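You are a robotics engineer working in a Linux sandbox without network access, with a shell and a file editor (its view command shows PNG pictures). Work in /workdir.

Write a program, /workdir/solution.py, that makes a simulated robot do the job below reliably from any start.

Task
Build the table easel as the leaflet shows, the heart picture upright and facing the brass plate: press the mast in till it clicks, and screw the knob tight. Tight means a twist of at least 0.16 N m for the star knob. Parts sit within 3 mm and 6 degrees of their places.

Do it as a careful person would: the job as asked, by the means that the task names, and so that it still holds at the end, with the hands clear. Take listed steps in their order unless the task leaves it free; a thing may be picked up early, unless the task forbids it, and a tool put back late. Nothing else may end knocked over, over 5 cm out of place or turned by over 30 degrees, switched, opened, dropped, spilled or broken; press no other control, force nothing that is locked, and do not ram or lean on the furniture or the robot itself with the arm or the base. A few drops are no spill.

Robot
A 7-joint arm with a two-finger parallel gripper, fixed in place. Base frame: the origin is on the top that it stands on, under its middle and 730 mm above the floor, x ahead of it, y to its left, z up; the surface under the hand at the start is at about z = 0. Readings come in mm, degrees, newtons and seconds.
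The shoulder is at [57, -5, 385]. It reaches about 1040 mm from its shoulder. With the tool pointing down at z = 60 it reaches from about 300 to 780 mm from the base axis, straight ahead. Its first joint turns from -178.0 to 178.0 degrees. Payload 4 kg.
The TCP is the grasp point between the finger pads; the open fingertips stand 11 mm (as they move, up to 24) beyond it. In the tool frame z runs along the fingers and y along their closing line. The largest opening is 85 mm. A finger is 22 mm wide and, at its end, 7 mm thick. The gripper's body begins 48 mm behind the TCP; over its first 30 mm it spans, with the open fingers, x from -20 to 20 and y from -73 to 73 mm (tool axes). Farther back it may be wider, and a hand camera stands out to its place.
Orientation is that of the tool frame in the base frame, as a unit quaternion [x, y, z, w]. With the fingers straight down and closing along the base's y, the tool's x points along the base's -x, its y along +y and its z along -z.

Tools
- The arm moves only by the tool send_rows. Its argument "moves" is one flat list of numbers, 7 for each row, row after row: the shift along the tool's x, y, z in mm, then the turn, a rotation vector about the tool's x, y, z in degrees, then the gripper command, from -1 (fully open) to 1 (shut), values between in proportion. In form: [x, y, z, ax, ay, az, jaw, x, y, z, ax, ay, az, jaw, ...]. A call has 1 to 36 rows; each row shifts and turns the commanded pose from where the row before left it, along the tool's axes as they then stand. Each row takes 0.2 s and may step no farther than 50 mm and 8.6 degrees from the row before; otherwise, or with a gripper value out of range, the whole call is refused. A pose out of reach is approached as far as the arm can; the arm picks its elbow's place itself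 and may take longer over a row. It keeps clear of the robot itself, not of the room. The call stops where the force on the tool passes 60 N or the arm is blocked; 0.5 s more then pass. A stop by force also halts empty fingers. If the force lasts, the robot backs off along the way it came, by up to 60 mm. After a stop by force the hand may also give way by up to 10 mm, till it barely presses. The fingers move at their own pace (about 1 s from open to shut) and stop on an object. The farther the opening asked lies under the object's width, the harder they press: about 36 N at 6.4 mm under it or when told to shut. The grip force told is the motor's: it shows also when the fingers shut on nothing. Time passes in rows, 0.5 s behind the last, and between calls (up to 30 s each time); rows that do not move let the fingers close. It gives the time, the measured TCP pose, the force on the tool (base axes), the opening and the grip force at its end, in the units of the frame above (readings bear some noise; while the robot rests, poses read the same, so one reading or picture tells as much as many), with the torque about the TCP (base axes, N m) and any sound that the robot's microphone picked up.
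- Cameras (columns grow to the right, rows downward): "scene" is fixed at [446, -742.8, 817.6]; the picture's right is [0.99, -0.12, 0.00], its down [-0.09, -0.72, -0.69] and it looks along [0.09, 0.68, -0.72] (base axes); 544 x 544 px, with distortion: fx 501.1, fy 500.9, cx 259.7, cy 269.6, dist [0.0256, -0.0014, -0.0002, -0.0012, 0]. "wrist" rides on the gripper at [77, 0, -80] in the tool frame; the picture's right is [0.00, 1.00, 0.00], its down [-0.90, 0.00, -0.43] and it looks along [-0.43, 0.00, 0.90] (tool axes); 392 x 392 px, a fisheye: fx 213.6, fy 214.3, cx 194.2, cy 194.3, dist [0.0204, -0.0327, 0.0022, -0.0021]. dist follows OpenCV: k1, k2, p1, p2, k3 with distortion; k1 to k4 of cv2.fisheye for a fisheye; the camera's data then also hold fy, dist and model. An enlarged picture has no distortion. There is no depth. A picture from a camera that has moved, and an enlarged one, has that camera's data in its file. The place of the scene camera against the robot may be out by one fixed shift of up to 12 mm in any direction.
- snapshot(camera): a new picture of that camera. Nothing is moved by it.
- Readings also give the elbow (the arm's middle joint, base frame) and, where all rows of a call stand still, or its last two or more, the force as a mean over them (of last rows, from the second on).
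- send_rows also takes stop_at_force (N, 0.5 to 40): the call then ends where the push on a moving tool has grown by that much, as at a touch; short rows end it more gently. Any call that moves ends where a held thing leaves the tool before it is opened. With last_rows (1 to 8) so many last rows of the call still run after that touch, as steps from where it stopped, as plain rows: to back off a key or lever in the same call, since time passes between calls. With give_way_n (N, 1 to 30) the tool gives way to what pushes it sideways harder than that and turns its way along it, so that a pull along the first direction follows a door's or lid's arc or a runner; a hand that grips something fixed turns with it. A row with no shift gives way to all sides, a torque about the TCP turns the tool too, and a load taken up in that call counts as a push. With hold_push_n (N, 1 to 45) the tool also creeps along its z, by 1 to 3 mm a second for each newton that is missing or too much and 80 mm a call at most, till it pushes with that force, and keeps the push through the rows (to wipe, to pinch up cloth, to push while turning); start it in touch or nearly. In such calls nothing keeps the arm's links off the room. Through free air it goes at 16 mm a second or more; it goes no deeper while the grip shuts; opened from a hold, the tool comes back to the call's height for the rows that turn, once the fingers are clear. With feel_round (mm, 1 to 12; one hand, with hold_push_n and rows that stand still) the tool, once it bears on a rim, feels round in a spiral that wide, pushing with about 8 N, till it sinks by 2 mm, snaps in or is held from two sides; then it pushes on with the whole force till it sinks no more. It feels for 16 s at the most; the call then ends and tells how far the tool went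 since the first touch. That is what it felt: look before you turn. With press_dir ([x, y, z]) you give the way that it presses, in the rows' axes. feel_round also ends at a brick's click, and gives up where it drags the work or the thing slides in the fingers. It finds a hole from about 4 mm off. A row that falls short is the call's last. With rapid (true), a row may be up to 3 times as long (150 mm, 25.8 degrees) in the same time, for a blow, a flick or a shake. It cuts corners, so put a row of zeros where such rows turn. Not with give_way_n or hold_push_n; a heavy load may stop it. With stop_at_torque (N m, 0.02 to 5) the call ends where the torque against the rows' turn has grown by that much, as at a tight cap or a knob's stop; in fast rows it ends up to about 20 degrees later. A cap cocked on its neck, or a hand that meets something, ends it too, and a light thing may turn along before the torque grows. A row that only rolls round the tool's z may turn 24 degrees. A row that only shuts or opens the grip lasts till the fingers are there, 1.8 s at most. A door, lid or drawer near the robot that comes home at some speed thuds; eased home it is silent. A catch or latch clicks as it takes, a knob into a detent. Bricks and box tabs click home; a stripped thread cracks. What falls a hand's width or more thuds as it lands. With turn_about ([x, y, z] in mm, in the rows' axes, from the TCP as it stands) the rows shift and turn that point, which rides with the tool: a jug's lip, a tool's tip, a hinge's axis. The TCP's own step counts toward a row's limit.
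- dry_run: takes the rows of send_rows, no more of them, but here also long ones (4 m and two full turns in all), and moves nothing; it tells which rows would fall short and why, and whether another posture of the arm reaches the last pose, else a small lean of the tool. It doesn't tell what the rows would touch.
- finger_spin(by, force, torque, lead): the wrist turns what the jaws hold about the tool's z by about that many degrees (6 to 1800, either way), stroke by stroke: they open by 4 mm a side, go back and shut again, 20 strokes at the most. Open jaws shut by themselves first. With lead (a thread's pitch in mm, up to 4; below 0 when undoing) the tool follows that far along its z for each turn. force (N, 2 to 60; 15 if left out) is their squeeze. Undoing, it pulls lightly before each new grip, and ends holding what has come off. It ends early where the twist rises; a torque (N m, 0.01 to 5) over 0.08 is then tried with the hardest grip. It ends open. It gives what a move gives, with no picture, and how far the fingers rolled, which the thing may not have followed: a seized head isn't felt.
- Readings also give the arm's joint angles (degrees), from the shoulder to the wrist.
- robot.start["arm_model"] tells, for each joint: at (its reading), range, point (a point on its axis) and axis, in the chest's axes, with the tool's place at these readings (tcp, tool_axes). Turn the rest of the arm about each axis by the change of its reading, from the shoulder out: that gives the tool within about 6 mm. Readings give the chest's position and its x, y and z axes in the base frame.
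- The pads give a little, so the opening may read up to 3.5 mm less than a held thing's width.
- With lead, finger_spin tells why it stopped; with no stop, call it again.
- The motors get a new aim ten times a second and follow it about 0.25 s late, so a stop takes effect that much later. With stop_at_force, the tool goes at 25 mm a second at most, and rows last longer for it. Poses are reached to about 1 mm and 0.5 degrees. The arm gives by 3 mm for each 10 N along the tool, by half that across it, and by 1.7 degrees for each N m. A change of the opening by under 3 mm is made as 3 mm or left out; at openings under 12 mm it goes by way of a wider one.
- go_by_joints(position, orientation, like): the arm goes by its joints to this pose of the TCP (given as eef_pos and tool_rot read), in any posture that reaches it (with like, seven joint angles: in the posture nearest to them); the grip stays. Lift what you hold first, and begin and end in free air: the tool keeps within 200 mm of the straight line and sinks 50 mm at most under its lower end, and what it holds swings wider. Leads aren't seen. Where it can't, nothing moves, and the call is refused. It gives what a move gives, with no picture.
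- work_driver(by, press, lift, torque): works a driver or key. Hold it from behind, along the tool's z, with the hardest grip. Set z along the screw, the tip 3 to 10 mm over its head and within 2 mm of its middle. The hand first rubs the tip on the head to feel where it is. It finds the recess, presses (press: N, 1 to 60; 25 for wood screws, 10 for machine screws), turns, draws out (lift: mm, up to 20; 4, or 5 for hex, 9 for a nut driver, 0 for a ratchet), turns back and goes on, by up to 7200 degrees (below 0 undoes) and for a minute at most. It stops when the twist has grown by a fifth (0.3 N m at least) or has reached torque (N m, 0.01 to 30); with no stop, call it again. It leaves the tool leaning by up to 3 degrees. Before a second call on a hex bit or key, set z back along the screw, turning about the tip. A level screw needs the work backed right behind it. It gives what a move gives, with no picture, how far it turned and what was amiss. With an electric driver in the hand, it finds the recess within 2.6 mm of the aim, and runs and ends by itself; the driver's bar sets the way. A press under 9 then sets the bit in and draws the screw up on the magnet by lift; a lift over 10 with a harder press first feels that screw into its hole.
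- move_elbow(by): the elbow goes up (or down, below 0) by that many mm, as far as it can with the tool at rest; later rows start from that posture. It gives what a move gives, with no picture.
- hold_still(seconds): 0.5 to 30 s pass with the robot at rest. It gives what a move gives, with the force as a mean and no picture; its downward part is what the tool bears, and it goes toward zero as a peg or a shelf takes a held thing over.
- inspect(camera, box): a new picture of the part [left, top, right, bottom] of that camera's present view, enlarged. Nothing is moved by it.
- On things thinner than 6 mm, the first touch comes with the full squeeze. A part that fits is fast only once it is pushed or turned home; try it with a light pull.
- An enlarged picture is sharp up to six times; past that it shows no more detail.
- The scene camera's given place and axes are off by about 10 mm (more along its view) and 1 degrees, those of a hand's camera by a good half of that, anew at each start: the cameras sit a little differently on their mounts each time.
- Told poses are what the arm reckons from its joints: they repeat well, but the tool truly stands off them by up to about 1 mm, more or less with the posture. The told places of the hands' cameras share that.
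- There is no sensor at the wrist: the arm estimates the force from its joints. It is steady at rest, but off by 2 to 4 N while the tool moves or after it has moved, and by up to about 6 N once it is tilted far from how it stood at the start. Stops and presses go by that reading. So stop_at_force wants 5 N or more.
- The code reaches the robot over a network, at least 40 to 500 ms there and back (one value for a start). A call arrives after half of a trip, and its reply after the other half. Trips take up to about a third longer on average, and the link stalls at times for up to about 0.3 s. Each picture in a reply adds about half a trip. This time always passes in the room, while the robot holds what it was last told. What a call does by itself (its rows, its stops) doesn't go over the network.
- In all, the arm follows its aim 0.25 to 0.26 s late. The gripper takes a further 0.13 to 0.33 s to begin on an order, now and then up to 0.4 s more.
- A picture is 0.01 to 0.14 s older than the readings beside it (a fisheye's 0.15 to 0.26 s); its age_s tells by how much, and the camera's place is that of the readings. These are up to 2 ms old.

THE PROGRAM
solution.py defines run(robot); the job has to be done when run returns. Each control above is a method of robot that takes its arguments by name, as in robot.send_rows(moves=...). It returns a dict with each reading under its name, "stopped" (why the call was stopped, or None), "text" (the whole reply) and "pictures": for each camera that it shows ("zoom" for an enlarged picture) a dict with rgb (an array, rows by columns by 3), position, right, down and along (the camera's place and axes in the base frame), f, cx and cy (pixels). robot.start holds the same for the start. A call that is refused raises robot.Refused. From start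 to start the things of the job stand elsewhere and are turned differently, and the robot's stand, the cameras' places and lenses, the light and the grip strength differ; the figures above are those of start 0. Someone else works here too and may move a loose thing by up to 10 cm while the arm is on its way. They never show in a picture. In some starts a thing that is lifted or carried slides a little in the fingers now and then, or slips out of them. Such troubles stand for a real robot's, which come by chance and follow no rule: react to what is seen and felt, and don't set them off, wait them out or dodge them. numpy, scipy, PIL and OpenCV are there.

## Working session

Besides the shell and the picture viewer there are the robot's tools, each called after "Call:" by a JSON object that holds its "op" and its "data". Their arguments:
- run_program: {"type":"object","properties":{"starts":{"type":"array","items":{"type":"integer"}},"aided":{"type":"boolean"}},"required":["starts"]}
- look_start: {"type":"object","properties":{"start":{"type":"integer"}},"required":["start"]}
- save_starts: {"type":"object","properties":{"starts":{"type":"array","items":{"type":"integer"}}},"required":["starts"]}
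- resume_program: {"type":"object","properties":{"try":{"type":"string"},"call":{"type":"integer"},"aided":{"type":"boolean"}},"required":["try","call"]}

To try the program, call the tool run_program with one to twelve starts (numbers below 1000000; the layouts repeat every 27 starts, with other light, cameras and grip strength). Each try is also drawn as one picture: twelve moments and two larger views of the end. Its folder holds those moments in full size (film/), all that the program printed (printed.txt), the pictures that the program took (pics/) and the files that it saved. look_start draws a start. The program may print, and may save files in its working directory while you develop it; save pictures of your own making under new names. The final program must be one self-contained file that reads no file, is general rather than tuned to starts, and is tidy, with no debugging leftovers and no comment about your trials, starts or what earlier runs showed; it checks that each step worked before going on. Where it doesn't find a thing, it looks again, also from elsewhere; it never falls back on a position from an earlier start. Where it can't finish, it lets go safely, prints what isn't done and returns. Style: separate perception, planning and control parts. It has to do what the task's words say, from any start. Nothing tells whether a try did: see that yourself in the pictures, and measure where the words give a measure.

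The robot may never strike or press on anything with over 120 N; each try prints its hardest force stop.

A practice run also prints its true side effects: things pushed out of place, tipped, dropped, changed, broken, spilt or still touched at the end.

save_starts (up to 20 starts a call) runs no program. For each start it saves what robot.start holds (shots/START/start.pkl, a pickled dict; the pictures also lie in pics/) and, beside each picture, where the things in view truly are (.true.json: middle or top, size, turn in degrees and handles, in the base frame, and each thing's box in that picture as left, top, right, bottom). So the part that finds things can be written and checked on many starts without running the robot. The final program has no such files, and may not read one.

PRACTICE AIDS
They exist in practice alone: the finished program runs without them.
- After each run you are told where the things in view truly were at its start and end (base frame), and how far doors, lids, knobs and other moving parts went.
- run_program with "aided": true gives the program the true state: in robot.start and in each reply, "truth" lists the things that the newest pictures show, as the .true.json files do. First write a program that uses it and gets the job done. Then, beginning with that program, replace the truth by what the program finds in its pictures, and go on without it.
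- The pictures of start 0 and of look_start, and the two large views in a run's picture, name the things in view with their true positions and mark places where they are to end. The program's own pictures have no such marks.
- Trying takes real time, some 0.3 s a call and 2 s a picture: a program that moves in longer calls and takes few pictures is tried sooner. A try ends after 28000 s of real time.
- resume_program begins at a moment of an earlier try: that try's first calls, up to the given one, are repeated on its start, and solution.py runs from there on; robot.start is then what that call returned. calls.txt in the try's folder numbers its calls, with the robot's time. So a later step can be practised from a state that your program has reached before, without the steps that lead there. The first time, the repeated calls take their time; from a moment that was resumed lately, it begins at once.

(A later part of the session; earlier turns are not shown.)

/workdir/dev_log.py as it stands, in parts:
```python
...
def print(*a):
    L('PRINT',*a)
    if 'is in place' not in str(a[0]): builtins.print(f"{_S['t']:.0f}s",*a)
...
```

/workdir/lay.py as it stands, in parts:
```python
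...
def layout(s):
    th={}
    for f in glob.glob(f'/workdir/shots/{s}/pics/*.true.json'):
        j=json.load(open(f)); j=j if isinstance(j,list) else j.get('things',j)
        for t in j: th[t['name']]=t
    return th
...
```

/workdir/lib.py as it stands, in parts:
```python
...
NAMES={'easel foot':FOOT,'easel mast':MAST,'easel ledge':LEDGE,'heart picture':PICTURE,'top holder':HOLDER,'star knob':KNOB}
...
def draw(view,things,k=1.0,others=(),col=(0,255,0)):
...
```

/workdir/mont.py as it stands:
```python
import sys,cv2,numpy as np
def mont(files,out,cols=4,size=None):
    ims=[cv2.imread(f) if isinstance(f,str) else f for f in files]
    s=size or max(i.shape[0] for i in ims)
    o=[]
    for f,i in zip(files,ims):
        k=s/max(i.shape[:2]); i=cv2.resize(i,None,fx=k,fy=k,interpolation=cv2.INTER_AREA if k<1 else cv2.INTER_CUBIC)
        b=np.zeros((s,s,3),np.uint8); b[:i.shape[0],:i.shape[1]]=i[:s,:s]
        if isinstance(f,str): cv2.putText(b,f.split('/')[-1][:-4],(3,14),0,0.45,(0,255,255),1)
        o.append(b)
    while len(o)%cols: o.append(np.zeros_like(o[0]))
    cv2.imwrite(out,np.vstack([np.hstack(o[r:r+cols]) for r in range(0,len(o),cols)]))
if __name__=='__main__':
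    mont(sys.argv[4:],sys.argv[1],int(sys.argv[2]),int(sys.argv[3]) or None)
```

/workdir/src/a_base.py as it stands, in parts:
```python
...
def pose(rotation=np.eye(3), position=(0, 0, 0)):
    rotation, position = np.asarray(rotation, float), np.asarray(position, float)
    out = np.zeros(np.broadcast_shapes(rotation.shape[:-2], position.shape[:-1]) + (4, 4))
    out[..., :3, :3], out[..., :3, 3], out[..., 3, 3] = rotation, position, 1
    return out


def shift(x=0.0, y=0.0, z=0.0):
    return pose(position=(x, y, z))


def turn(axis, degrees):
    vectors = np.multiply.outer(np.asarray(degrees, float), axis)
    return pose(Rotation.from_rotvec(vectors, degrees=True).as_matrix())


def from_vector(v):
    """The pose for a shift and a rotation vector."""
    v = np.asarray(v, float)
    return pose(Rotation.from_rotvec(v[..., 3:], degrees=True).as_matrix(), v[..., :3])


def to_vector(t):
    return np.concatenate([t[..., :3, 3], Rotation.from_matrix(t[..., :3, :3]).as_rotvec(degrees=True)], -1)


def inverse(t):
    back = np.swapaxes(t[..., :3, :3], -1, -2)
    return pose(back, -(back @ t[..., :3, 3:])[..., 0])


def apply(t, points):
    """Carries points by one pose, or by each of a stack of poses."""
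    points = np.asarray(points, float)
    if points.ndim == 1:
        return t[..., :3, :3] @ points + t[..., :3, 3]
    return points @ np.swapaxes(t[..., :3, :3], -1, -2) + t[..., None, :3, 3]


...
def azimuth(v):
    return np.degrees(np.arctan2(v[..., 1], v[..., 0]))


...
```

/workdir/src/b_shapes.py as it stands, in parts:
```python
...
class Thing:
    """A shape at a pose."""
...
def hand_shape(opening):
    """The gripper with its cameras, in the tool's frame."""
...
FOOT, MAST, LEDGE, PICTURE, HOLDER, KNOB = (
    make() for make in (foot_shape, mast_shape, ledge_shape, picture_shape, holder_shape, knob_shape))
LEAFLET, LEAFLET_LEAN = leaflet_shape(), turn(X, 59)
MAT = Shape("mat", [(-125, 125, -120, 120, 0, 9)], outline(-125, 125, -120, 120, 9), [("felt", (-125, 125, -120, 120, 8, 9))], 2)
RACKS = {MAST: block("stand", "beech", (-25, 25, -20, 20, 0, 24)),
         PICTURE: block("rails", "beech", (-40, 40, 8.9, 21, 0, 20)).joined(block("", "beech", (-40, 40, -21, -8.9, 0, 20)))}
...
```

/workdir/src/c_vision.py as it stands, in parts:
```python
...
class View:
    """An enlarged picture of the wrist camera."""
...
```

```bash
cd /workdir && head -130 runs/013_start0/log.txt | cut -c1-220
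```

```text
    1     line 75  off [-0.4  0.   0.2] 0.1 F [-0.6 -0.9 -0.3]  
   10     swing [ 432. -109.  506.] [-22.   3.  -6.  86.   0.  81.  -0.] dq 6.0  
   14     swing [415. 155. 506.] [ 14.   3. -10.  86.   0.  81.  -0.] dq 10.0  
   14   search leaflet n=8 v7 0.52 [351.6 235.5 166.1]  3s
   14   search foot n=8 v7 0.41 [464.  -77.2  32.8] err [-8.   1.8  6.8] yaw -0.1 tilt 0.6/0 3s
   24     swing [503. -77. 416.] [-10.  20.   1.  81.  -0.  80.  10.] dq 1.0  
   24   search foot n=1 v8 0.29 [464.1 -78.9  29.8] err [-7.9  0.1  3.8] yaw -0.1 tilt 0.3/0 0s
   33     swing [478. -85. 200.] [-29.  34. -26. 106.  21.  44. 152.] dq 1.0  
   33   search foot n=1 v9 0.40 [476.  -78.8  29.2] err [4.  0.2 3.2] yaw -0.2 tilt 0.6/0 0s
   37     swing [ 494. -188.  241.] [-35.  45.   1.  76. -20.  80. 144.] dq 1.0  
   37   search foot n=1 v10 0.26 [472.2 -83.9  27.2] err [ 0.2 -4.9  1.2] yaw -0.0 tilt 0.6/0 0s
   41     swing [457. -58. 197.] [  1.  27.  -1. 121.  30.  29.  93.] dq 1.0  
   41   search foot n=1 v11 0.35 [474.4 -81.9  30.1] err [ 2.4 -2.9  4.1] yaw -0.3 tilt 0.1/0 0s
   41   mount [-3.6 -5.7 -1.3 -0.   0.5 -0.4] misfit 1.7 err [-2.1  0.6  2. ] yaw 0.4 tilt 0.2/0
   41   search picture n=8 v11 0.47 [744.8 108.9  71.3] err [-4.2  2.9  3.3] yaw 0.7 tilt 0.5/0 2s
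   41   search mat n=8 v11 0.43 [708.  181.9   6.2]  1s
   41   search mast n=8 v11 0.50 [ 331.8 -257.6   98.5] err [-1.2  0.4  3.5] yaw 0.3 tilt 0.3/0 1s
   41   search mat n=8 v11 0.50 [ 253.  -239.6    8.5]  1s
   41   search ledge n=8 v11 0.44 [ 200.8 -223.5   25.9] err [ 0.8 -0.5  7.9] yaw 0.9 tilt 4.2/0 1s
   41   search top holder n=8 v11 0.54 [620.4  94.8  21.1] err [-3.6  2.8  3.1] yaw 0.9 tilt 5.4/0 2s
   41   search star knob n=8 v11 0.52 [ 295.9 -327.4   25.7] err [-0.1  1.6  5.7] yaw 2.7 tilt 2.6/0 1s
   41 GRASP mast [  0.   0. 132.] lean 0 w22 +32
   64     swing [ 333. -257.  245.] [ -22.   22.   28.  114.  -14.   47. -156.] dq 3.0  
   66     grip 54.4 0.1 [-0.5, 0.2, -2.3] 
   66   search mast n=1 v12 0.44 [ 330.6 -257.1   97.4] err [-2.4  0.9  2.4] yaw 0.8 tilt 0.1/0 0s
   66 GRASP mast [  0.   0. 132.] lean 0 w22 +32
   68     grip 54.4 0.0 [-0.8, 0.0, -2.4] 
   69     line 2  off [-0.4 -0.3  0.1] 0.4 F [ 0.8 -1.  -1.5]  
   73     line 85 {'stop_at_force': 12} off [-0.8 -0.4 -0.3] 0.2 F [ 0.2  0.7 -0.5]  
   75     grip 22.1 36.2 [0.2, 1.0, -0.3] 
   76     line 40  off [ 1.1 -0.   0.6] 0.3 F [-0.1  0.8 -3.2]  
   76   in hand v13 [ 1.3 -0.1  1.1 -0.3  0.   0. ] [0.4000000059604645, 0.6700000166893005, 0.7099999785423279] err [-1.6  0.5  1.8] yaw 1.0 tilt 0.3/0
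   76 DEST [486.9 -88.9  31.9] True
   78     line 50  off [-0.7  0.8 -0.4] 0.5 F [-1.6 -1.8 -1.1]  
   95     swing [489. -90. 225.] [-13.  30.  -2. 103.   2.  47. 158.] dq 2.0  
   95   in hand v14 [-1.2 -0.2 -0.9  0.1 -0.2 -0. ] [0.38999998569488525, 0.6600000262260437, 0.699999988079071] err [-1.6  0.9  2.6] yaw 0.2 tilt 0.2/0
   95   search foot n=1 v15 0.39 [469.8 -78.3  27.9] err [-2.2  0.7  1.9] yaw 0.3 tilt 0.5/0 0s
   95   easel err [-2.2  0.7  1.9] yaw 0.3 tilt 0.3/0
   95 DEST [486.8 -88.8  31.8] True
   98     line 9  off [-0.6  0.3  0. ] 0.3 F [ 2.  -1.   0.2]  
   99     line 10  off [-0.4  0.   0. ] 0.3 F [ 1.7  0.4 -0.1]  
  101     line 29 {'stop_at_force': 9} off [0.2 0.1 4.2] 0.3 F [ 2.1 -0.4  0.9] stopped in row 1: the force on the tool changed by as much as was aske 
  104     line 10 {'stop_at_force': 22} off [ 1.3 -0.3  8.4] 0.1 F [-0.9 -0.1 15.1]  snap
  104     line 4  off [ 0.  0. -4.] 0.0 F [-0.2 -0.4  9.6]  
  107     grip 45.6 0.1 [-0.8, -0.7, -0.8] 
  109     line 85  off [ 0.8 -0.7 -4.4] 0.5 F [ 1.4 -0.1 -1.5]  
  109   search foot n=1 v16 0.38 [469.9 -78.3  28.1] err [-2.1  0.7  2.1] yaw 0.4 tilt 0.2/0 0s
  109   easel err [-2.1  0.7  2.2] yaw 0.4 tilt 0.4/0
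  109   sits v17 True [-0.1 -0.4  0.1  0.3  0.   0.3] 0.41 err [-2.2  0.4  2.2] yaw 0.7 tilt 0.1/0
  109 PRINT The mast is in place.
  109 GRASP ledge [-50.    0.   11.5] lean 15 w52.8 +32
  112     line 50  off [-0.1  0.5  0.4] 0.2 F [-0.2 -0.4 -2.2]  
  122     swing [ 271. -198.  122.] [-48.  40. -26. 129.  54.  37.  -9.] dq 1.0  
  123     grip 84.8 0.0 [2.0, -0.2, -0.1] 
  123   search ledge n=1 v18 0.53 [ 198.9 -222.5   20.6] err [-1.1  0.5  2.6] yaw 0.7 tilt 0.4/0 0s
  123 GRASP ledge [-50.    0.   11.5] lean 15 w52.8 +32
  126     grip 84.8 0.0 [2.0, -0.4, -0.1] 
  127     line 8  off [0.2 0.8 0.4] 0.4 F [-0.4 -0.3 -0.7]  
  131     line 86 {'stop_at_force': 12} off [-1.2 -0.4 -0.7] 0.2 F [0.3 0.3 1.2]  
  133     grip 52.8 35.7 [-0.1, 0.1, 1.6] 
  134     line 30  off [-0.   0.8  0.6] 0.1 F [ 1.  -1.6 -1.5]  
  134   in hand v19 [ 0.2  0.2  0.4 -0.1 -0.  -0.3] [0.550000011920929, 0.8700000047683716, 0.949999988079071] err [-0.9 -0.6  1.9] yaw -0.0 tilt 0.2/0
  134 DEST [477.7 -83.1  54.2] True
  140     swing [505. -39. 300.] [ 3. 30. -1. 88. 13. 71. 49.] dq 1.0  
  141     line 50  off [ 0.2  0.1 -0.6] 0.4 F [-1.1 -0.7 -2.5]  
  141   in hand v20 [ 0.2 -1.3 -0.2  0.1  0.1  0. ] [0.5400000214576721, 0.8600000143051147, 0.9399999976158142] err [-1.5  0.7  2. ] yaw -0.0 tilt 0.1/0
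  141   search foot n=1 v21 0.33 [469.6 -78.4  27. ] err [-2.4  0.6  1. ] yaw 0.3 tilt 0.6/0 0s
  141   easel err [-2.3  0.7  1.4] yaw 0.4 tilt 0.3/0 mast [-0.  -0.   0.  -0.  -0.   0.1]
  141 DEST [477.9 -83.3  53.4] True
  144     line 9  off [ 0.2 -0.3 -0. ] 0.2 F [-2.5 -1.4 -0.8]  
  145     line 10  off [-0.5 -0.1 -0.2] 0.2 F [-1.3 -1.8 -1. ]  
  152     line 156 {'stop_at_force': 9} off [ 0.8 -0.   3.4] 0.1 F [-1.1 -1.4  1.1] stopped in row 4: the force on the tool changed by as much as was aske 
  153     line 0  off [ 0.  0. -0.] 0.0 F [-1.1 -2.9  0.6]  
  155     grip 77.1 0.0 [-1.1, -1.1, -0.8] 
  157     line 85  off [ 0.2 -0.2  0.9] 0.0 F [ 0.3 -0.9 -2. ]  
  157   search foot n=1 v22 0.22 [469.9 -78.7  27.6] err [-2.1  0.3  1.6] yaw 0.4 tilt 0.7/0 0s
  157   easel err [-2.   0.2  1.1] yaw 0.3 tilt 0.4/0 mast [-0.   0.2  0.   0.1 -0.   0.4]
  157   sits v23 True [-1.1 -0.2  1.3 -0.3  0.1  0.3] 0.43 err [-1.2  0.3  2.3] yaw 0.6 tilt 0.6/0
  157 PRINT The ledge is in place.
  157 GRASP picture [46.   0.  83.5] lean 7 w16 +32
  162     swing [771. 131. 196.] [ 8. 65. -1. 36. -3. 73. 32.] dq 1.0  
  164     grip 48.0 0.0 [1.1, 0.2, 0.6] 
  164   search picture n=1 v24 0.46 [747.  106.1  69. ] err [-2.   0.1  1. ] yaw 0.9 tilt 0.2/0 0s
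  164 GRASP picture [46.   0.  83.5] lean 7 w16 +32
  166     grip 48.0 0.0 [1.3, 0.1, 0.5] 
  167     line 4  off [-0.1 -0.1  0.7] 0.3 F [0.8 0.  0.7]  
  171     line 86 {'stop_at_force': 12} off [-0.3  0.5 -0.5] 0.4 F [-0.1  0.2  0.5]  
  173     grip 16.0 36.1 [0.3, -0.4, 0.4] 
  174     line 41  off [-0.   0.  -0.2] 0.2 F [-0.4  0.7 -2.9]  
  174   in hand v25 [0. 0. 0. 0. 0. 0.] [-0.0, 0.25999999046325684, 0.49000000953674316] err [-1.7 -0.7  0.6] yaw -0.2 tilt 0.2/0
  174 DEST [468.9 -76.7  66.4] True
  176     line 50  off [-0.4 -0.2  1. ] 0.0 F [-0.3  0.5 -3.1]  
  185     swing [ 447. -114.  373.] [ -10.   17.    2.   93.    6.   73. -111.] dq 2.0  
  186     line 180  off [-0.8 -0.6  0.1] 0.4 F [ 0.3 -1.9 -1.8]  
  186   in hand v26 [0. 0. 0. 0. 0. 0.] [0.03999999910593033, 0.17000000178813934, 0.49000000953674316] err [0.8 0.9 1.6] yaw -0.5 tilt 0.7/1
  186   search foot n=1 v27 0.23 [468.1 -80.1  27.7] err [-3.9 -1.1  1.7] yaw 0.3 tilt 2.0/0 0s
  186   easel err [-3.7 -1.4  1.8] yaw 0.5 tilt 0.0/0 mast [ 0.  -0.1 -0.  -0.1 -0.   0.2] ledge [ 0.3  0.   0.  -0.   0.  -0. ]
  186 DEST [466.4 -79.5  65.8] True
  189     line 9  off [-0.2 -0.2 -0.3] 0.1 F [ 1.4  0.6 -2.4]  
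  190     line 10  off [0.4 0.6 0.3] 0.2 F [-1.7  0.2 -0.8]  
  192     line 13 {'stop_at_force': 9} off [ 0.5 -0.6  7.8] 0.2 F [-1.   0.3  1.1] stopped in row 1: the force on the tool changed by as much as was aske 
  192     line 4  off [-0.6  1.   0.3] 0.4 F [ 0.1 -0.2 -3. ]  
  194     line 12 {'stop_at_force': 12} off [0.4 0.2 7.9] 0.2 F [0.2 0.2 0.4] stopped in row 1: the force on the tool changed by as much as was aske 
  195     line 4  off [-0.7  0.3  0. ] 0.2 F [-0.2  0.  -2. ]  
  196     line 12 {'stop_at_force': 15} off [0.2 0.5 8.1] 0.3 F [-0.1 -1.4  0.1] stopped in row 1: the force on the tool changed by as much as was aske 
  197     line 4  off [-0.8 -0.8 -0.7] 0.2 F [-0.1  0.5 -3.4]  
  199     line 19  off [0.2 0.6 0.4] 0.1 F [-0.7  1.3 -4.2]  
  199 PRINT The picture: it stuck 5 mm above its place.
  199 DEST [466.4 -79.5  65.8] True
  201     line 180  off [-0.6  0.3  0.2] 0.2 F [ 0.5  0.9 -3. ]  
  202     swing [ 444. -117.  372.] [ -11.   16.    2.   94.    7.   72. -111.] dq 2.0  
  204     line 180  off [0.3 0.4 0.4] 0.1 F [ 0.2  0.4 -1.7]  
  204   in hand v28 [ 3.8  0.1 -5.4  1.3  6.   1.7] [0.27000001072883606, 0.20000000298023224, 0.6100000143051147] err [-1.  -1.8  7.7] yaw -1.0 tilt 5.9/0
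  204   search foot n=1 v29 0.24 [469.4 -77.9  28.3] err [-2.6  1.1  2.3] yaw 0.4 tilt 1.5/0 0s
  204   easel err [-2.3  1.1  2.2] yaw 0.6 tilt 0.1/0 mast [ 0.   0.2  0.   0.1 -0.   0.1] ledge [-0.1 -0.1  0.  -0.  -0.   0.2]
  204 DEST [468.  -76.7  66.2] True
  207     line 19  off [-0.4 -0.7 -0.4] 0.4 F [-0.5 -1.2  0.1]  
  208     line 10  off [ 1.  -0.2  2. ] 0.4 F [ 2.9 -2.6  2.2]  
  209     line 15 {'stop_at_force': 9} off [ 0.8  0.2 14.7] 0.4 F [ 3.  -2.7  1.2] stopped in row 1: the force on the tool changed by as much as was aske 
  210     line 4  off [-1.5  0.9 -0.6] 0.4 F [ 2.  -2.1 -1.2]  
  211     line 18 {'stop_at_force': 12} off [ 0.8 -0.2 15. ] 0.3 F [ 1.6 -3.2  1.9] stopped in row 1: the force on the tool changed by as much as was aske 
  212     line 4  off [-1.5 -0.  -0.9] 0.6 F [ 2.6 -1.8 -0.2]  
  214     line 18 {'stop_at_force': 15} off [ 0.6 -0.6 14.4] 0.1 F [ 1.6 -2.1  1. ] stopped in row 1: the force on the tool changed by as much as was aske 
  215     line 4  off [-1.1  0.9 -0.3] 0.5 F [ 1.3 -1.7 -1.9]  
  216     line 12  off [-0.6  0.2  0.3] 0.4 F [ 1.3  0.5 -3.3]  
  216 PRINT The picture: it stuck 12 mm above its place.
  216 DEST [468.  -76.7  66.2] True
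  219     line 180  off [ 0.6 -0.9 -0.3] 0.4 F [-0.2  0.6 -2.3]  
  220     swing [ 447. -116.  362.] [ -16.   17.    0.   95.    1.   70. -104.] dq 0.0  
  222     line 180  off [-0.4  1.3 -0.1] 0.3 F [ 1.5 -0.6 -0.3]  
```

```bash
cd /workdir && cat runs/013_start15/log.txt | cut -c1-220; cat lib.py
```

```text
    1     line 49  off [ 0.  -0.8  0.1] 0.1 F [2.4 0.7 0. ]  
    7     swing [397. 195. 507.] [36.  2.  6. 86. -0. 81.  1.] dq 6.0  
   10     swing [192. 366. 507.] [66.  3. -5. 86.  0. 81. -0.] dq 5.0  
   10   search leaflet n=8 v7 0.43 [573.5  41.6 170.7]  3s
   10   search foot n=8 v7 0.32 [356.6 317.8  25.9] err [-4.4  6.8 -0.1] yaw 0.0 tilt 1.0/0 3s
   21     swing [446. -54. 507.] [-6.  3.  3. 86. -0. 81.  0.] dq 3.0  
   21   search foot n=12 v11 0.29 [358.4 319.1  34.3] err [-2.6  8.1  8.3] yaw 0.4 tilt 1.6/0 5s
   29     swing [310. 299. 507.] [50.  3. -0. 86.  0. 81.  0.] dq 0.0  
   29   search foot n=16 v15 0.30 [357.1 320.   33.1] err [-3.9  9.   7.1] yaw -0.0 tilt 0.6/0 7s
   40     swing [ 406. -180.  512.] [-21.   1.   6.  87.   1.  79.  -9.] dq 25.0 the arm was blocked (hand on something outside); the commanded pose is now the measured one 
   40 PRINT Giving up: the arm fell short of its aim. Not fitted: mast, ledge, picture, top holder, star knob.
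   41     grip 85.1 0.0 [1.4, 6.0, 0.5] 
   41     line 0  off [-0.9  2.3  0.4] 2.5 F [1.4 6.  0.5]  
import glob,pickle,sys,time
for f in sorted(glob.glob('/workdir/src/[a-y]_*.py')): exec(compile(open(f).read(),f,'exec'))
from mont import mont
np.set_printoptions(precision=2,suppress=True,linewidth=170)
NAMES={'easel foot':FOOT,'easel mast':MAST,'easel ledge':LEDGE,'heart picture':PICTURE,'top holder':HOLDER,'star knob':KNOB}
def truepose(t):
    n=t['name']; T=shift(*t['centre'])@turn(Z,t['yaw'])
    if 'leaflet' in n: return T@shift(0,-95,-t['centre'][2])@LEAFLET_LEAN
    if 'board' in n: return T@shift(0,0,-t['centre'][2])
    return T@shift(*-NAMES[n].middle)
def draw(view,things,k=1.0,others=(),col=(0,255,0)):
    im=cv2.resize((255*(view.rgb[:,:,::-1]/255.)**.8*(0.5+0.5*view.open[...,None])).astype('u1'),None,fx=k,fy=k,interpolation=cv2.INTER_CUBIC)
    for t in things:
        if not t.shape.edges: continue
        P=apply(t.pose,along(np.array(t.shape.edges),4/view.project(t.middle)[1].clip(.2,8))[0]); P=P[~hidden(view,list(things)+list(others),P)]
        for p in view.project(P)[0]:
            if np.abs(p).max()<2000: cv2.circle(im,tuple(np.round(((p+.5)*k-.5)*16).astype(int)),8,col,-1,cv2.LINE_AA,4)
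    return im
```

```bash
cd /workdir && cat mont.py; cat > sv.py <<'EOF'
# usage: sv.py RUN_START v1 v2 ... -> v/sv.png
import sys
from lib import *
SH={s.name:s for s in (FOOT,MAST,LEDGE,PICTURE,HOLDER,KNOB,LEAFLET,MAT,*RACKS.values())}
def load(run):
    return pickle.load(open(f'/workdir/runs/{run}/views.pkl','rb'))
def getview(V,k):
    p,(me,tool,w,things,cargo),fits=V[k]
    v=View(p,me,Thing(hand_shape(round(w)),tool))
    return v,[Thing(SH[n],a) for n,a in things if n in SH],[Thing(SH[n],a) for n,a in cargo],[Thing(SH[n],a) for n,a in fits if a is not None and n in SH]
if __name__=='__main__':
    V=load(sys.argv[1]); ims=[]
    for a in sys.argv[2:]:
        raw=a.endswith('r'); k=int(a.rstrip('r'))
        v,things,cargo,fits=getview(V,k)
        im=draw(v,[] if raw else fits,640/v.size,cargo)
        cv2.putText(im,a,(5,20),0,.7,(0,0,255),2); ims.append(im)
    n=min(3,len(ims)); 
    while len(ims)%n: ims.append(ims[0]*0)
    cv2.imwrite('v/sv.png',np.vstack([np.hstack(ims[i:i+n]) for i in range(0,len(ims),n)]))
EOF
export OMP_NUM_THREADS=1 OPENBLAS_NUM_THREADS=1; python3 sv.py 013_start0 24 25 26 27 28 29; cat runs/013_start15/calls.txt | tail -5 | cut -c1-250
```

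```text
import sys,cv2,numpy as np
def mont(files,out,cols=4,size=None):
    ims=[cv2.imread(f) if isinstance(f,str) else f for f in files]
    s=size or max(i.shape[0] for i in ims)
    o=[]
    for f,i in zip(files,ims):
        k=s/max(i.shape[:2]); i=cv2.resize(i,None,fx=k,fy=k,interpolation=cv2.INTER_AREA if k<1 else cv2.INTER_CUBIC)
        b=np.zeros((s,s,3),np.uint8); b[:i.shape[0],:i.shape[1]]=i[:s,:s]
        if isinstance(f,str): cv2.putText(b,f.split('/')[-1][:-4],(3,14),0,0.45,(0,255,255),1)
        o.append(b)
    while len(o)%cols: o.append(np.zeros_like(o[0]))
    cv2.imwrite(out,np.vstack([np.hstack(o[r:r+cols]) for r in range(0,len(o),cols)]))
if __name__=='__main__':
    mont(sys.argv[4:],sys.argv[1],int(sys.argv[2]),int(sys.argv[3]) or None)
19 29.3 s inspect
20 29.4 s inspect
21 29.5 s inspect
22 40.0 s go_by_joints
23 40.8 s send_rows
```

View /workdir/v/sv.png

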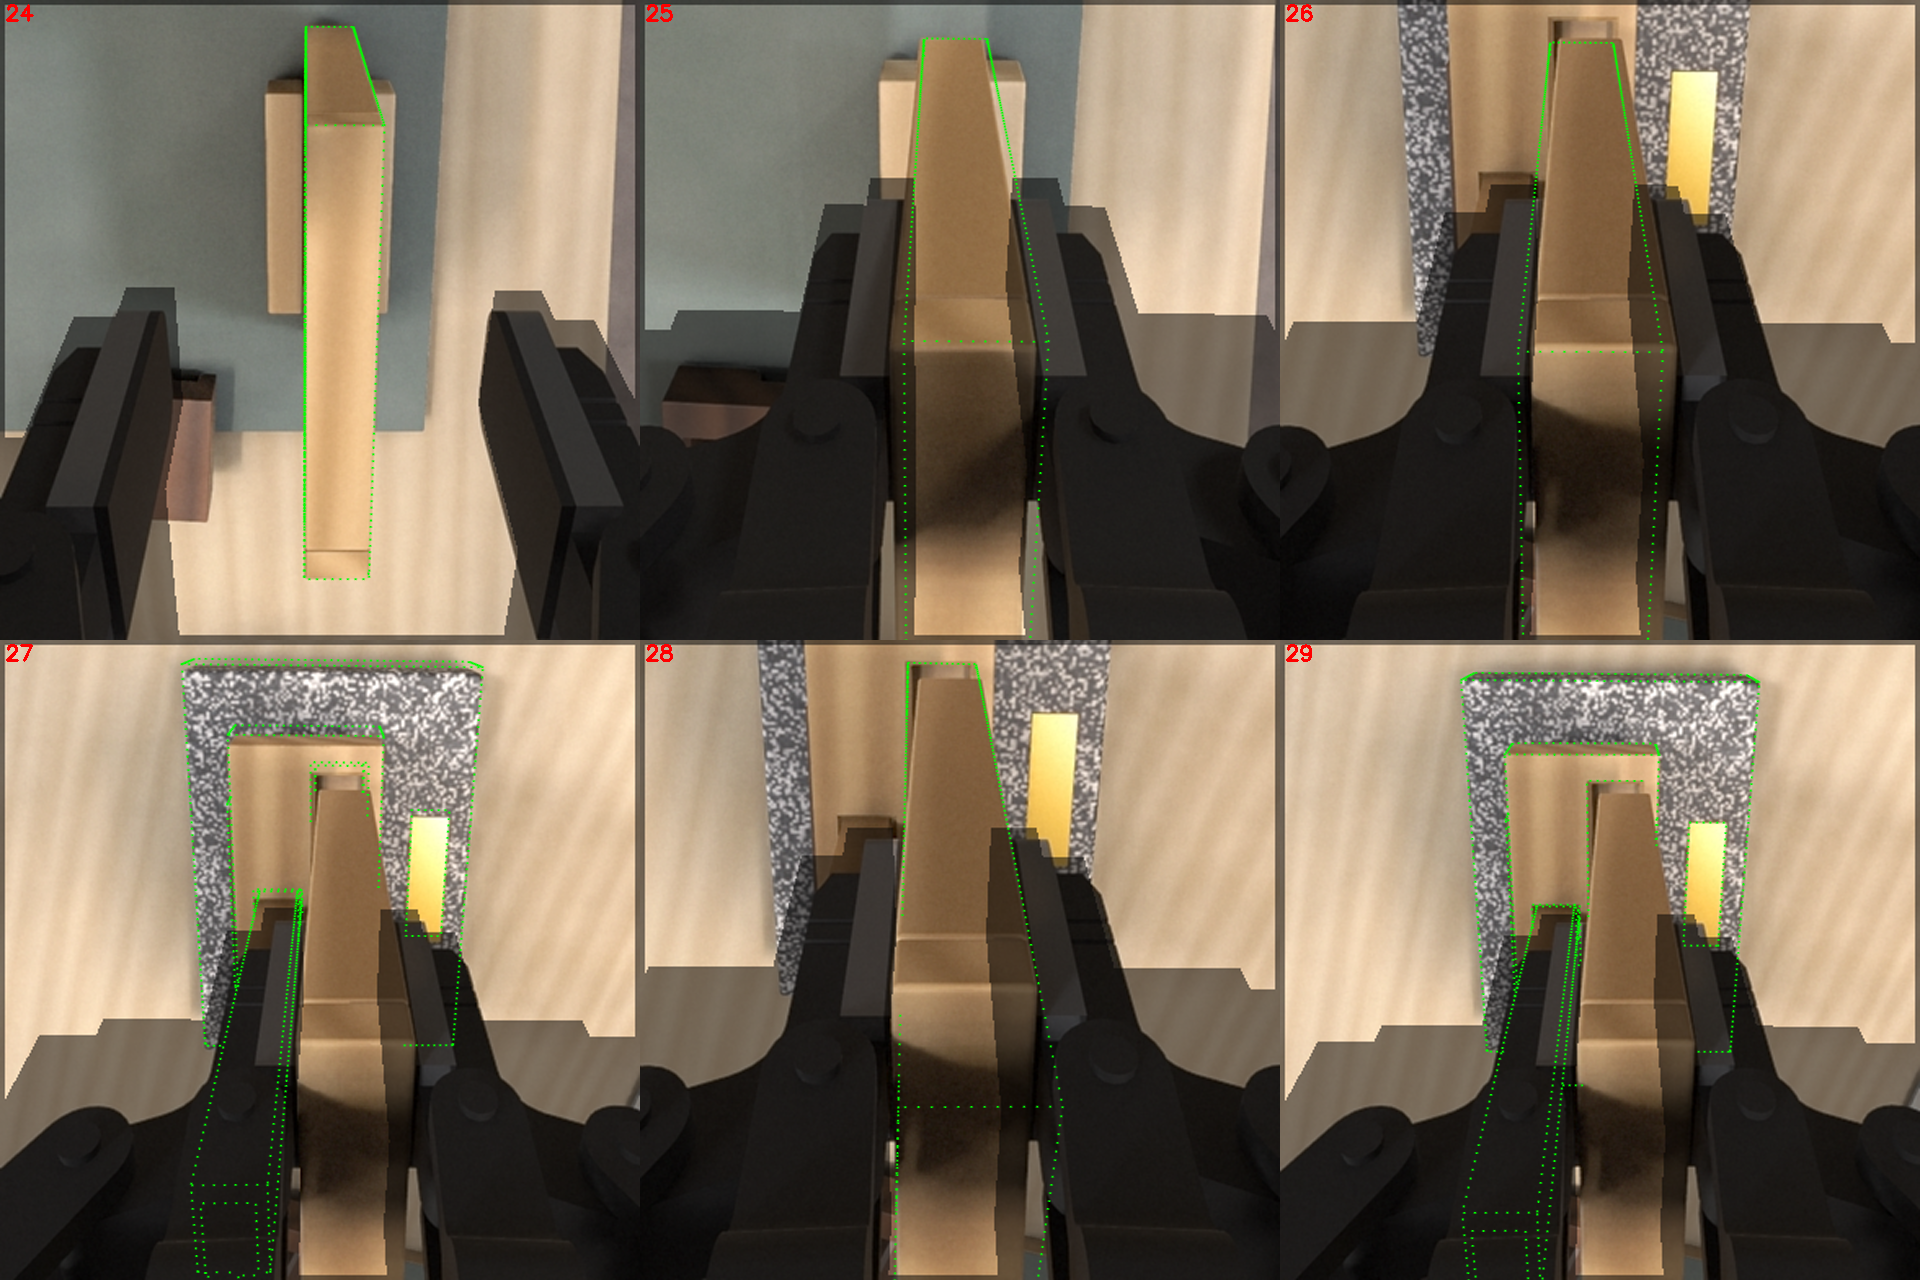

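View /workdir/runs/013_start15/film.png

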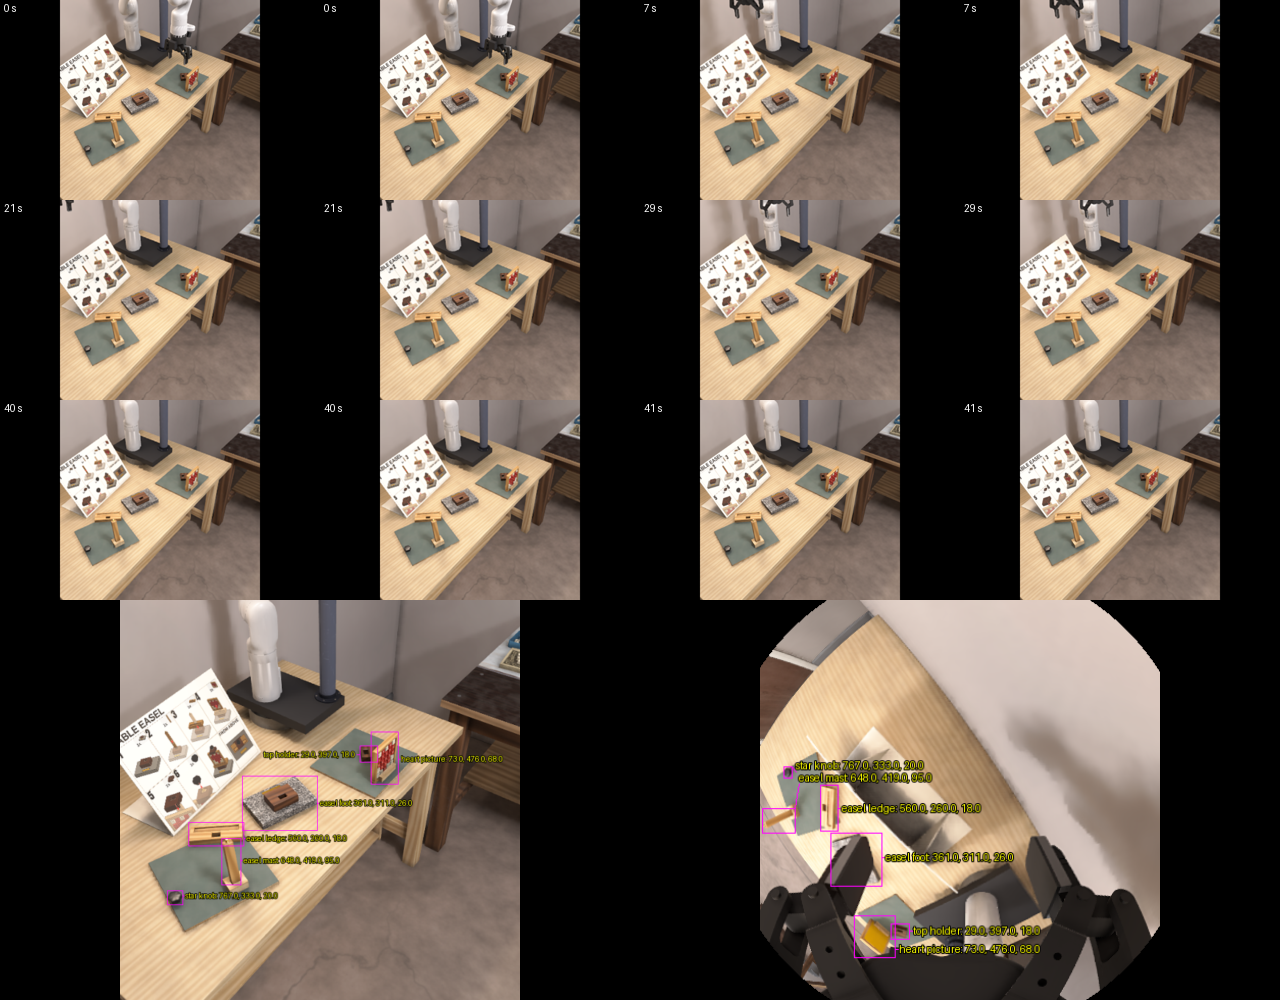

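```bash
cd /workdir && export OMP_NUM_THREADS=1 OPENBLAS_NUM_THREADS=1; cat lay.py; cat > t4.py <<'EOF'
from lib import *
from lay import *
for s in range(27):
    T=layout(s); st=pickle.load(open(f'shots/{s}/start.pkl','rb')); o=st['pictures']['scene']
    t=[v for k,v in T.items() if 'leaflet' in k]
    aim=np.array(o['position'])-np.array(o['along'])*o['position'][2]/o['along'][2]; sh=np.array([57,-5,0])
    az=[azimuth(np.array(v['centre'])-sh)-azimuth(aim-sh) for k,v in T.items() if k in NAMES]
    if not t: print(s,'no leaflet',list(T)); continue
    t=t[0]; F=inverse(shift(*t['centre'][:2])@turn(Z,t['yaw']))
    P=np.array([apply(F,v['centre']) for k,v in T.items() if k in NAMES])
    print(s,'yaw',round(t['yaw']),'bear',round(azimuth(aim-sh)),'az',round(min(az)),round(max(az)),'robot',apply(F,np.zeros(3))[:2].round(),'aim',apply(F,aim)[:2].round(),'cam',apply(F,o['position']).round(),'tcp',apply(F,st['eef_pos'])[:2].round(),'x',P[:,0].min().round(),P[:,0].max().round(),'y',P[:,1].min().round(),P[:,1].max().round())
    if s==15: print(apply(F,np.array([406,-180,0])))
EOF
python3 t4.py
```

```text
import json,glob,numpy as np
def layout(s):
    th={}
    for f in glob.glob(f'/workdir/shots/{s}/pics/*.true.json'):
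        j=json.load(open(f)); j=j if isinstance(j,list) else j.get('things',j)
        for t in j: th[t['name']]=t
    return th
if __name__=='__main__':
  for s in range(27):
    th=layout(s); o=f'{s:2d} '
    for n in ['easel foot','easel leaflet','mast board','picture board','easel mast','easel ledge','heart picture','top holder','star knob']:
        if n in th:
            c=th[n]['centre']; o+=f"{n.split()[-1][:3]}({c[0]:.0f},{c[1]:.0f},{th[n]['yaw']:.0f}"+(f",t{th[n]['tilt']}" if th[n]['tilt'] else '')+") "
        else: o+='-- '
    print(o)
0 yaw 45 bear 4 az -61 6 robot [-409.  100.] aim [  -5. -263.] cam [-619. -741.  818.] tcp [  -9. -267.] x -433.0 195.0 y -355.0 -199.0
1 no leaflet ['easel foot', 'easel ledge', 'heart picture', 'top holder', 'easel mast', 'star knob', 'mast board']
2 no leaflet ['easel foot', 'easel ledge', 'heart picture', 'top holder', 'easel mast', 'star knob', 'mast board']
3 yaw -175 bear 51 az -27 19 robot [506.   7.] aim [ 111. -330.] cam [-440. -585.  826.] tcp [ 213. -323.] x -251.0 299.0 y -373.0 -200.0
4 yaw 28 bear 2 az -63 15 robot [-421. -101.] aim [  57. -340.] cam [-841. -819. 1003.] tcp [122. -82.] x -368.0 302.0 y -455.0 -257.0
5 yaw 39 bear 12 az -50 13 robot [-464.   49.] aim [ 147. -276.] cam [-649. -775.  512.] tcp [79. 58.] x -333.0 343.0 y -403.0 -151.0
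6 yaw 60 bear 6 az -56 12 robot [-391.  135.] aim [ -40. -365.] cam [-640. -695.  878.] tcp [ -12. -128.] x -508.0 170.0 y -462.0 -208.0
7 yaw 38 bear 16 az -49 10 robot [-389.    7.] aim [ 223. -259.] cam [-560. -720.  632.] tcp [  40. -169.] x -222.0 311.0 y -445.0 -174.0
8 yaw 53 bear 15 az -43 4 robot [-528.  121.] aim [  34. -339.] cam [-645. -784.  704.] tcp [-136. -141.] x -425.0 137.0 y -425.0 -244.0
9 no leaflet ['easel foot', 'easel ledge', 'heart picture', 'top holder', 'easel mast', 'star knob', 'mast board']
10 yaw 52 bear 19 az -56 -1 robot [-389.   84.] aim [ 114. -276.] cam [-904. -781.  988.] tcp [ -34. -204.] x -355.0 291.0 y -428.0 -154.0
11 no leaflet ['easel foot', 'easel ledge', 'heart picture', 'top holder', 'easel mast', 'star knob', 'mast board']
12 yaw 36 bear 15 az -47 12 robot [-360.  -25.] aim [ 213. -269.] cam [-332. -816.  780.] tcp [ 172. -139.] x -172.0 419.0 y -465.0 -157.0
13 no leaflet ['easel foot', 'easel ledge', 'heart picture', 'top holder', 'easel mast', 'star knob', 'mast board']
14 yaw 39 bear 10 az -61 17 robot [-381.  -38.] aim [ 126. -338.] cam [-848. -713. 1015.] tcp [ 151. -150.] x -340.0 323.0 y -390.0 -201.0
15 no leaflet ['easel foot', 'easel ledge', 'heart picture', 'top holder', 'easel mast', 'star knob', 'picture board']
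16 no leaflet ['easel foot', 'easel ledge', 'heart picture', 'top holder', 'easel mast', 'star knob', 'mast board']
17 yaw 58 bear 15 az -65 8 robot [-451.   31.] aim [ -23. -400.] cam [-649. -599.  921.] tcp [ -40. -200.] x -490.0 160.0 y -474.0 -211.0
18 yaw 42 bear -28 az -25 38 robot [-384.   49.] aim [-256. -234.] cam [ 511. -828.  610.] tcp [  27. -307.] x -379.0 263.0 y -419.0 -274.0
19 yaw 128 bear 10 az -25 26 robot [403. 131.] aim [ 142. -328.] cam [-749. -790. 1455.] tcp [-67. -92.] x -253.0 353.0 y -407.0 -229.0
20 yaw 46 bear 16 az -65 14 robot [-373.   -3.] aim [  95. -300.] cam [-570. -885.  597.] tcp [ 138. -188.] x -372.0 322.0 y -433.0 -211.0
21 no leaflet ['easel foot', 'easel ledge', 'heart picture', 'top holder', 'easel mast', 'star knob', 'mast board']
22 yaw 135 bear 0 az -21 32 robot [482.  40.] aim [ 111. -329.] cam [-481. -715.  777.] tcp [  -0. -242.] x -334.0 373.0 y -366.0 -245.0
23 no leaflet ['easel foot', 'easel ledge', 'heart picture', 'top holder', 'easel mast', 'star knob', 'mast board']
24 yaw 127 bear 9 az -29 34 robot [340.  87.] aim [  64. -397.] cam [-231. -525. 1010.] tcp [  66. -337.] x -351.0 349.0 y -449.0 -305.0
25 no leaflet ['easel foot', 'easel ledge', 'heart picture', 'top holder', 'easel mast', 'star knob', 'mast board']
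26 yaw 36 bear 20 az -49 2 robot [-586.  -10.] aim [  75. -221.] cam [-614. -899.  510.] tcp [-119. -125.] x -387.0 161.0 y -392.0 -206.0
```

```bash
cd /workdir && export OMP_NUM_THREADS=1 OPENBLAS_NUM_THREADS=1; cat > t4.py <<'EOF'
from sv import *
V=load('013_start0'); st=pickle.load(open('shots/0/start.pkl','rb')); c=st['pictures']['wrist']
M=inverse(pose(Rotation.from_quat(st['tool_rot']).as_matrix(),st['eef_pos']))@pose(np.c_[c['right'],c['down'],c['along']],c['position'])
for k in range(8,32):
    v,*_=getview(V,k); tool=V[k][1][1]
    print(k,to_vector(inverse(tool)@v.told@inverse(M)), v.size, round(v.lens[0,0]))
EOF
python3 t4.py; ls runs/013_start0/pics | head -5; cat runs/013_start0/pics/$(ls runs/013_start0/pics | grep json | sed -n 20p) | tr -d ' \n' | cut -c1-600; echo; sed -n 60,100p runs/013_start13/log.txt | cut -c1-200
```

```text
8 [-3.45 -0.93 -0.42 -0.05 -0.06 -0.06] 392 732
9 [-0.13 -0.59 -0.07  0.04  0.08  0.09] 392 399
10 [ 0.07 -1.8   0.58  0.15  0.05  0.01] 392 498
11 [-0.99 -1.44  0.04  0.17  0.03  0.07] 392 389
12 [-0.18 -1.34  0.07  0.07  0.08  0.05] 392 871
13 [ 0.99 -0.89  0.77  0.07  0.11  0.3 ] 392 425
14 [-0.11 -0.87  0.05  0.09  0.02  0.02] 392 424
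15 [-0.13 -0.87 -0.07  0.09  0.    0.02] 392 438
16 [-0.21 -0.8  -0.12  0.1   0.04  0.1 ] 392 504
17 [-0.12 -0.73  0.1   0.11  0.07  0.09] 392 852
18 [-3.23 -1.09  0.28  0.1  -0.19 -0.07] 392 670
19 [-2.8  -0.66  0.46  0.08 -0.22  0.05] 392 513
20 [-2.6  -1.85  0.16  0.23 -0.06  0.06] 392 513
21 [-2.62 -1.75 -0.14  0.21 -0.06  0.07] 392 397
22 [-2.4  -1.78  0.75  0.14 -0.12  0.03] 392 346
23 [-2.47 -1.84  1.14  0.16 -0.14  0.03] 392 678
24 [-2.02 -1.58  0.12  0.13 -0.04  0.01] 392 499
25 [-1.87 -1.75 -0.38  0.19 -0.01  0.1 ] 392 476
26 [-0.86  1.24  0.14 -0.12 -0.06 -0.03] 392 476
27 [-0.84  1.   -0.16 -0.11 -0.06 -0.02] 392 388
28 [-0.72  1.58  0.79 -0.11 -0.08  0.08] 392 476
29 [-0.59  1.58  0.63 -0.14 -0.07  0.09] 392 383
30 [-1.5   0.51 -0.07 -0.08 -0.15  0.01] 392 459
31 [-1.54  0.44 -0.16 -0.08 -0.15  0.  ] 392 356
000_scene.json
000_scene.png
000_wrist.json
000_wrist.png
004_zoom.json
{"position":[423.1,-48.0,342.5],"right":[0.5226,0.8526,-0.007],"down":[0.7745,-0.4713,0.422],"along":[0.3565,-0.2259,-0.9065],"f":852.2,"cx":190.3,"cy":207.7,"age_s":0.196}

   96     line 50  off [ 0.2 -0.2  0. ] 0.0 F [-0.3  1.2 -2.2]  
  104     swing [479. -95. 117.] [-14.  48.   0.  94.  -4.  52. -10.] dq 0.0  
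  106     grip 85.1 0.1 [-1.9, -0.8, 0.8] 
  106   search ledge n=1 v18 0.49 [413.  -61.9  19.2] err [ 1.  -0.9  1.2] yaw 0.2 tilt 0.2/0 0s
  106 GRASP ledge [50.   0.  11.5] lean 15 w52.8 +32
  108     grip 85.1 0.1 [-2.1, -0.8, 1.0] 
  109     line 2  off [ 0.2  0.5 -0.6] 0.2 F [-2.2 -0.1  1.7]  
  113     line 84 {'stop_at_force': 12} off [-0.9  0.1  0.5] 0.2 F [-1.8 -0.6  1. ]  
  115     grip 53.2 22.6 [-1.9, -0.6, 1.2] 
  116     line 30  off [1.  0.6 0.1] 0.4 F [-2.4 -0.7 -1.1]  
  116   in hand v19 [ 0.5  0.7  0.  -0.1  0.   0.5] [0.5299999713897705, 0.8299999833106995, 0.9200000166893005] err [ 1.8 -1.6  1.1] yaw -0.3 tilt 0.6/1
  116 DEST [627.9  74.   53.1] True
  123     line 110  off [-0.3 -0.1  0.7] 0.0 F [ 0.2 -1.8 -1.4]  
  131     swing [554.  66. 358.] [  43.   22.   50.   97.  -23.   55. -162.] dq 1.0  
  132     line 112  off [-0.3 -0.5 -0.2] 0.2 F [-2.7  1.7 -0.8]  
  132   in hand v20 [-1.9 -1.2 -0.1 -0.1 -0.1  0.1] [0.5099999904632568, 0.8299999833106995, 0.9100000262260437] err [0.  1.  1.4] yaw -0.1 tilt 0.2/0
  132   search foot n=1 v21 0.34 [628.6  83.9  26.2] err [0.6 0.9 0.2] yaw 0.0 tilt 0.3/0 0s
  132   easel err [0.5 0.9 0.4] yaw 0.1 tilt 0.2/0 mast [ 0.1 -0.   0.   0.  -0.   0.4]
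  132 DEST [629.   74.4  52.4] True
  135     line 9  off [-0.1  0.8  0.1] 0.2 F [-0.7  1.7 -1.7]  
  136     line 10  off [ 0.3 -0.8  0.1] 0.1 F [-0.6  1.  -0.8]  
  137     line 157 {'stop_at_force': 9} off [ -0.3  -1.  140.8] 0.5 F [-2.5  0.6 -0.1] stopped in row 1: the force on the tool changed by as much as was aske 
  138     line 4  off [1.1 0.7 0.2] 0.4 F [-2.7  1.4 -0.8]  
  141     line 145 {'stop_at_force': 12} off [  1.3   0.1 117.4] 0.4 F [-1.   1.9 -2.3] stopped in row 2: the force on the tool changed by as much as was aske 
  142     line 4  off [-0.3 -0.5  0.4] 0.8 F [ 0.2  0.1 -1.6]  
  144     line 122 {'stop_at_force': 15} off [  3.8  -0.4 104.4] 1.1 F [-1.8  3.7 -0.5] stopped in row 2: the force on the tool changed by as much as was aske 
  145     line 6  off [ 1.4 -0.5 -0.4] 0.2 F [-0.8  1.8 -0.8]  
  147     line 65  off [-1.   0.4  0.1] 0.2 F [-1.6  1.3 -2.5]  
  147 PRINT The ledge: it stuck 103 mm above its place.
  147 DEST [629.   74.4  52.4] True
  149     swing [576.  70. 297.] [  41.   31.   50.   99.  -33.   49. -154.] dq 1.0  
  150     line 50  off [-0.4 -0.4 -0.3] 0.2 F [-0.8 -0.5 -0.5]  
  150   in hand v22 [  0.9   1.2 -13.7  -0.9  -9.4  -1.5] [0.20000000298023224, 0.6499999761581421, 0.7300000190734863] err [  5.    2.2 -17. ] yaw 1.1 tilt 9.3/33
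  150   search foot n=1 v23 0.34 [628.7  83.8  26.2] err [0.7 0.8 0.2] yaw 0.0 tilt 0.3/0 0s
  150   easel err [0.7 0.9 0.2] yaw 0.1 tilt 0.2/0 mast [ 0.1 -0.   0.   0.  -0.   0.5]
  150 PRINT The ledge: there is no place for the ledge.
  150 PRINT The ledge: there is no place for the ledge.
  150 PRINT The ledge: there is no place for the ledge.
  150 PRINT The ledge: there is no place for the ledge.
  150 PRINT The ledge: there is no place for the ledge.
  150 PRINT The ledge: there is no place for the ledge.
```

```bash
cd /workdir && export OMP_NUM_THREADS=1 OPENBLAS_NUM_THREADS=1; cat > t4.py <<'EOF'
from sv import *
for run in ('013_start0','013_start13','013_start22'):
    V=load(run)
    T=np.array([V[k][1][1] for k in range(len(V))]); C=np.array([getview(V,k)[0].told for k in range(len(V))])
    M0=inverse(T[0])@C[0]
    f=lambda x:(to_vector(inverse(from_vector(x[6:])@T@M0@from_vector(x[:6]))@C)*[1,1,1,8,8,8]).ravel()
    r=least_squares(f,np.zeros(12)); print(run,'base',r.x[6:],'mount',(M0@from_vector(r.x[:6]))[:3,3],'rms',np.sqrt((r.fun.reshape(-1,6)**2).mean(0))/[1,1,1,8,8,8])
    if run[-1]=='0': print((r.fun.reshape(-1,6)/[1,1,1,8,8,8])[8:30:2])
EOF
python3 t4.py
```

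```text
013_start0 base [-1.83  0.72  2.43  0.06  0.1  -0.01] mount [ 76.91  -0.01 -79.86] rms [0.34 0.4  0.31 0.05 0.05 0.05]
[[-0.57  1.09 -0.13  0.13  0.19 -0.03]
 [ 0.   -0.36 -0.22  0.06  0.01 -0.09]
 [-0.31 -0.02  0.13  0.05 -0.02 -0.02]
 [ 0.1  -0.13  0.04 -0.02 -0.03 -0.05]
 [ 0.26  0.03 -0.12  0.01 -0.07  0.02]
 [ 0.1  -0.34  0.09 -0.01  0.07 -0.07]
 [ 0.2   0.2   0.12  0.02 -0.08  0.01]
 [ 0.29 -0.32  0.6  -0.03  0.02  0.02]
 [ 0.08 -0.1  -0.21  0.09  0.05 -0.04]
 [ 0.08 -0.15  0.04  0.02  0.07 -0.04]
 [ 0.61 -0.62  0.59  0.01  0.01  0.05]]
013_start13 base [ 0.56 -0.23  0.72  0.03 -0.01 -0.03] mount [ 76.88  -0.17 -80.08] rms [0.29 0.24 0.27 0.05 0.05 0.08]
013_start22 base [-0.21 -1.11  1.16  0.   -0.02 -0.  ] mount [ 76.9    0.06 -79.71] rms [0.28 0.31 0.29 0.05 0.06 0.03]
```

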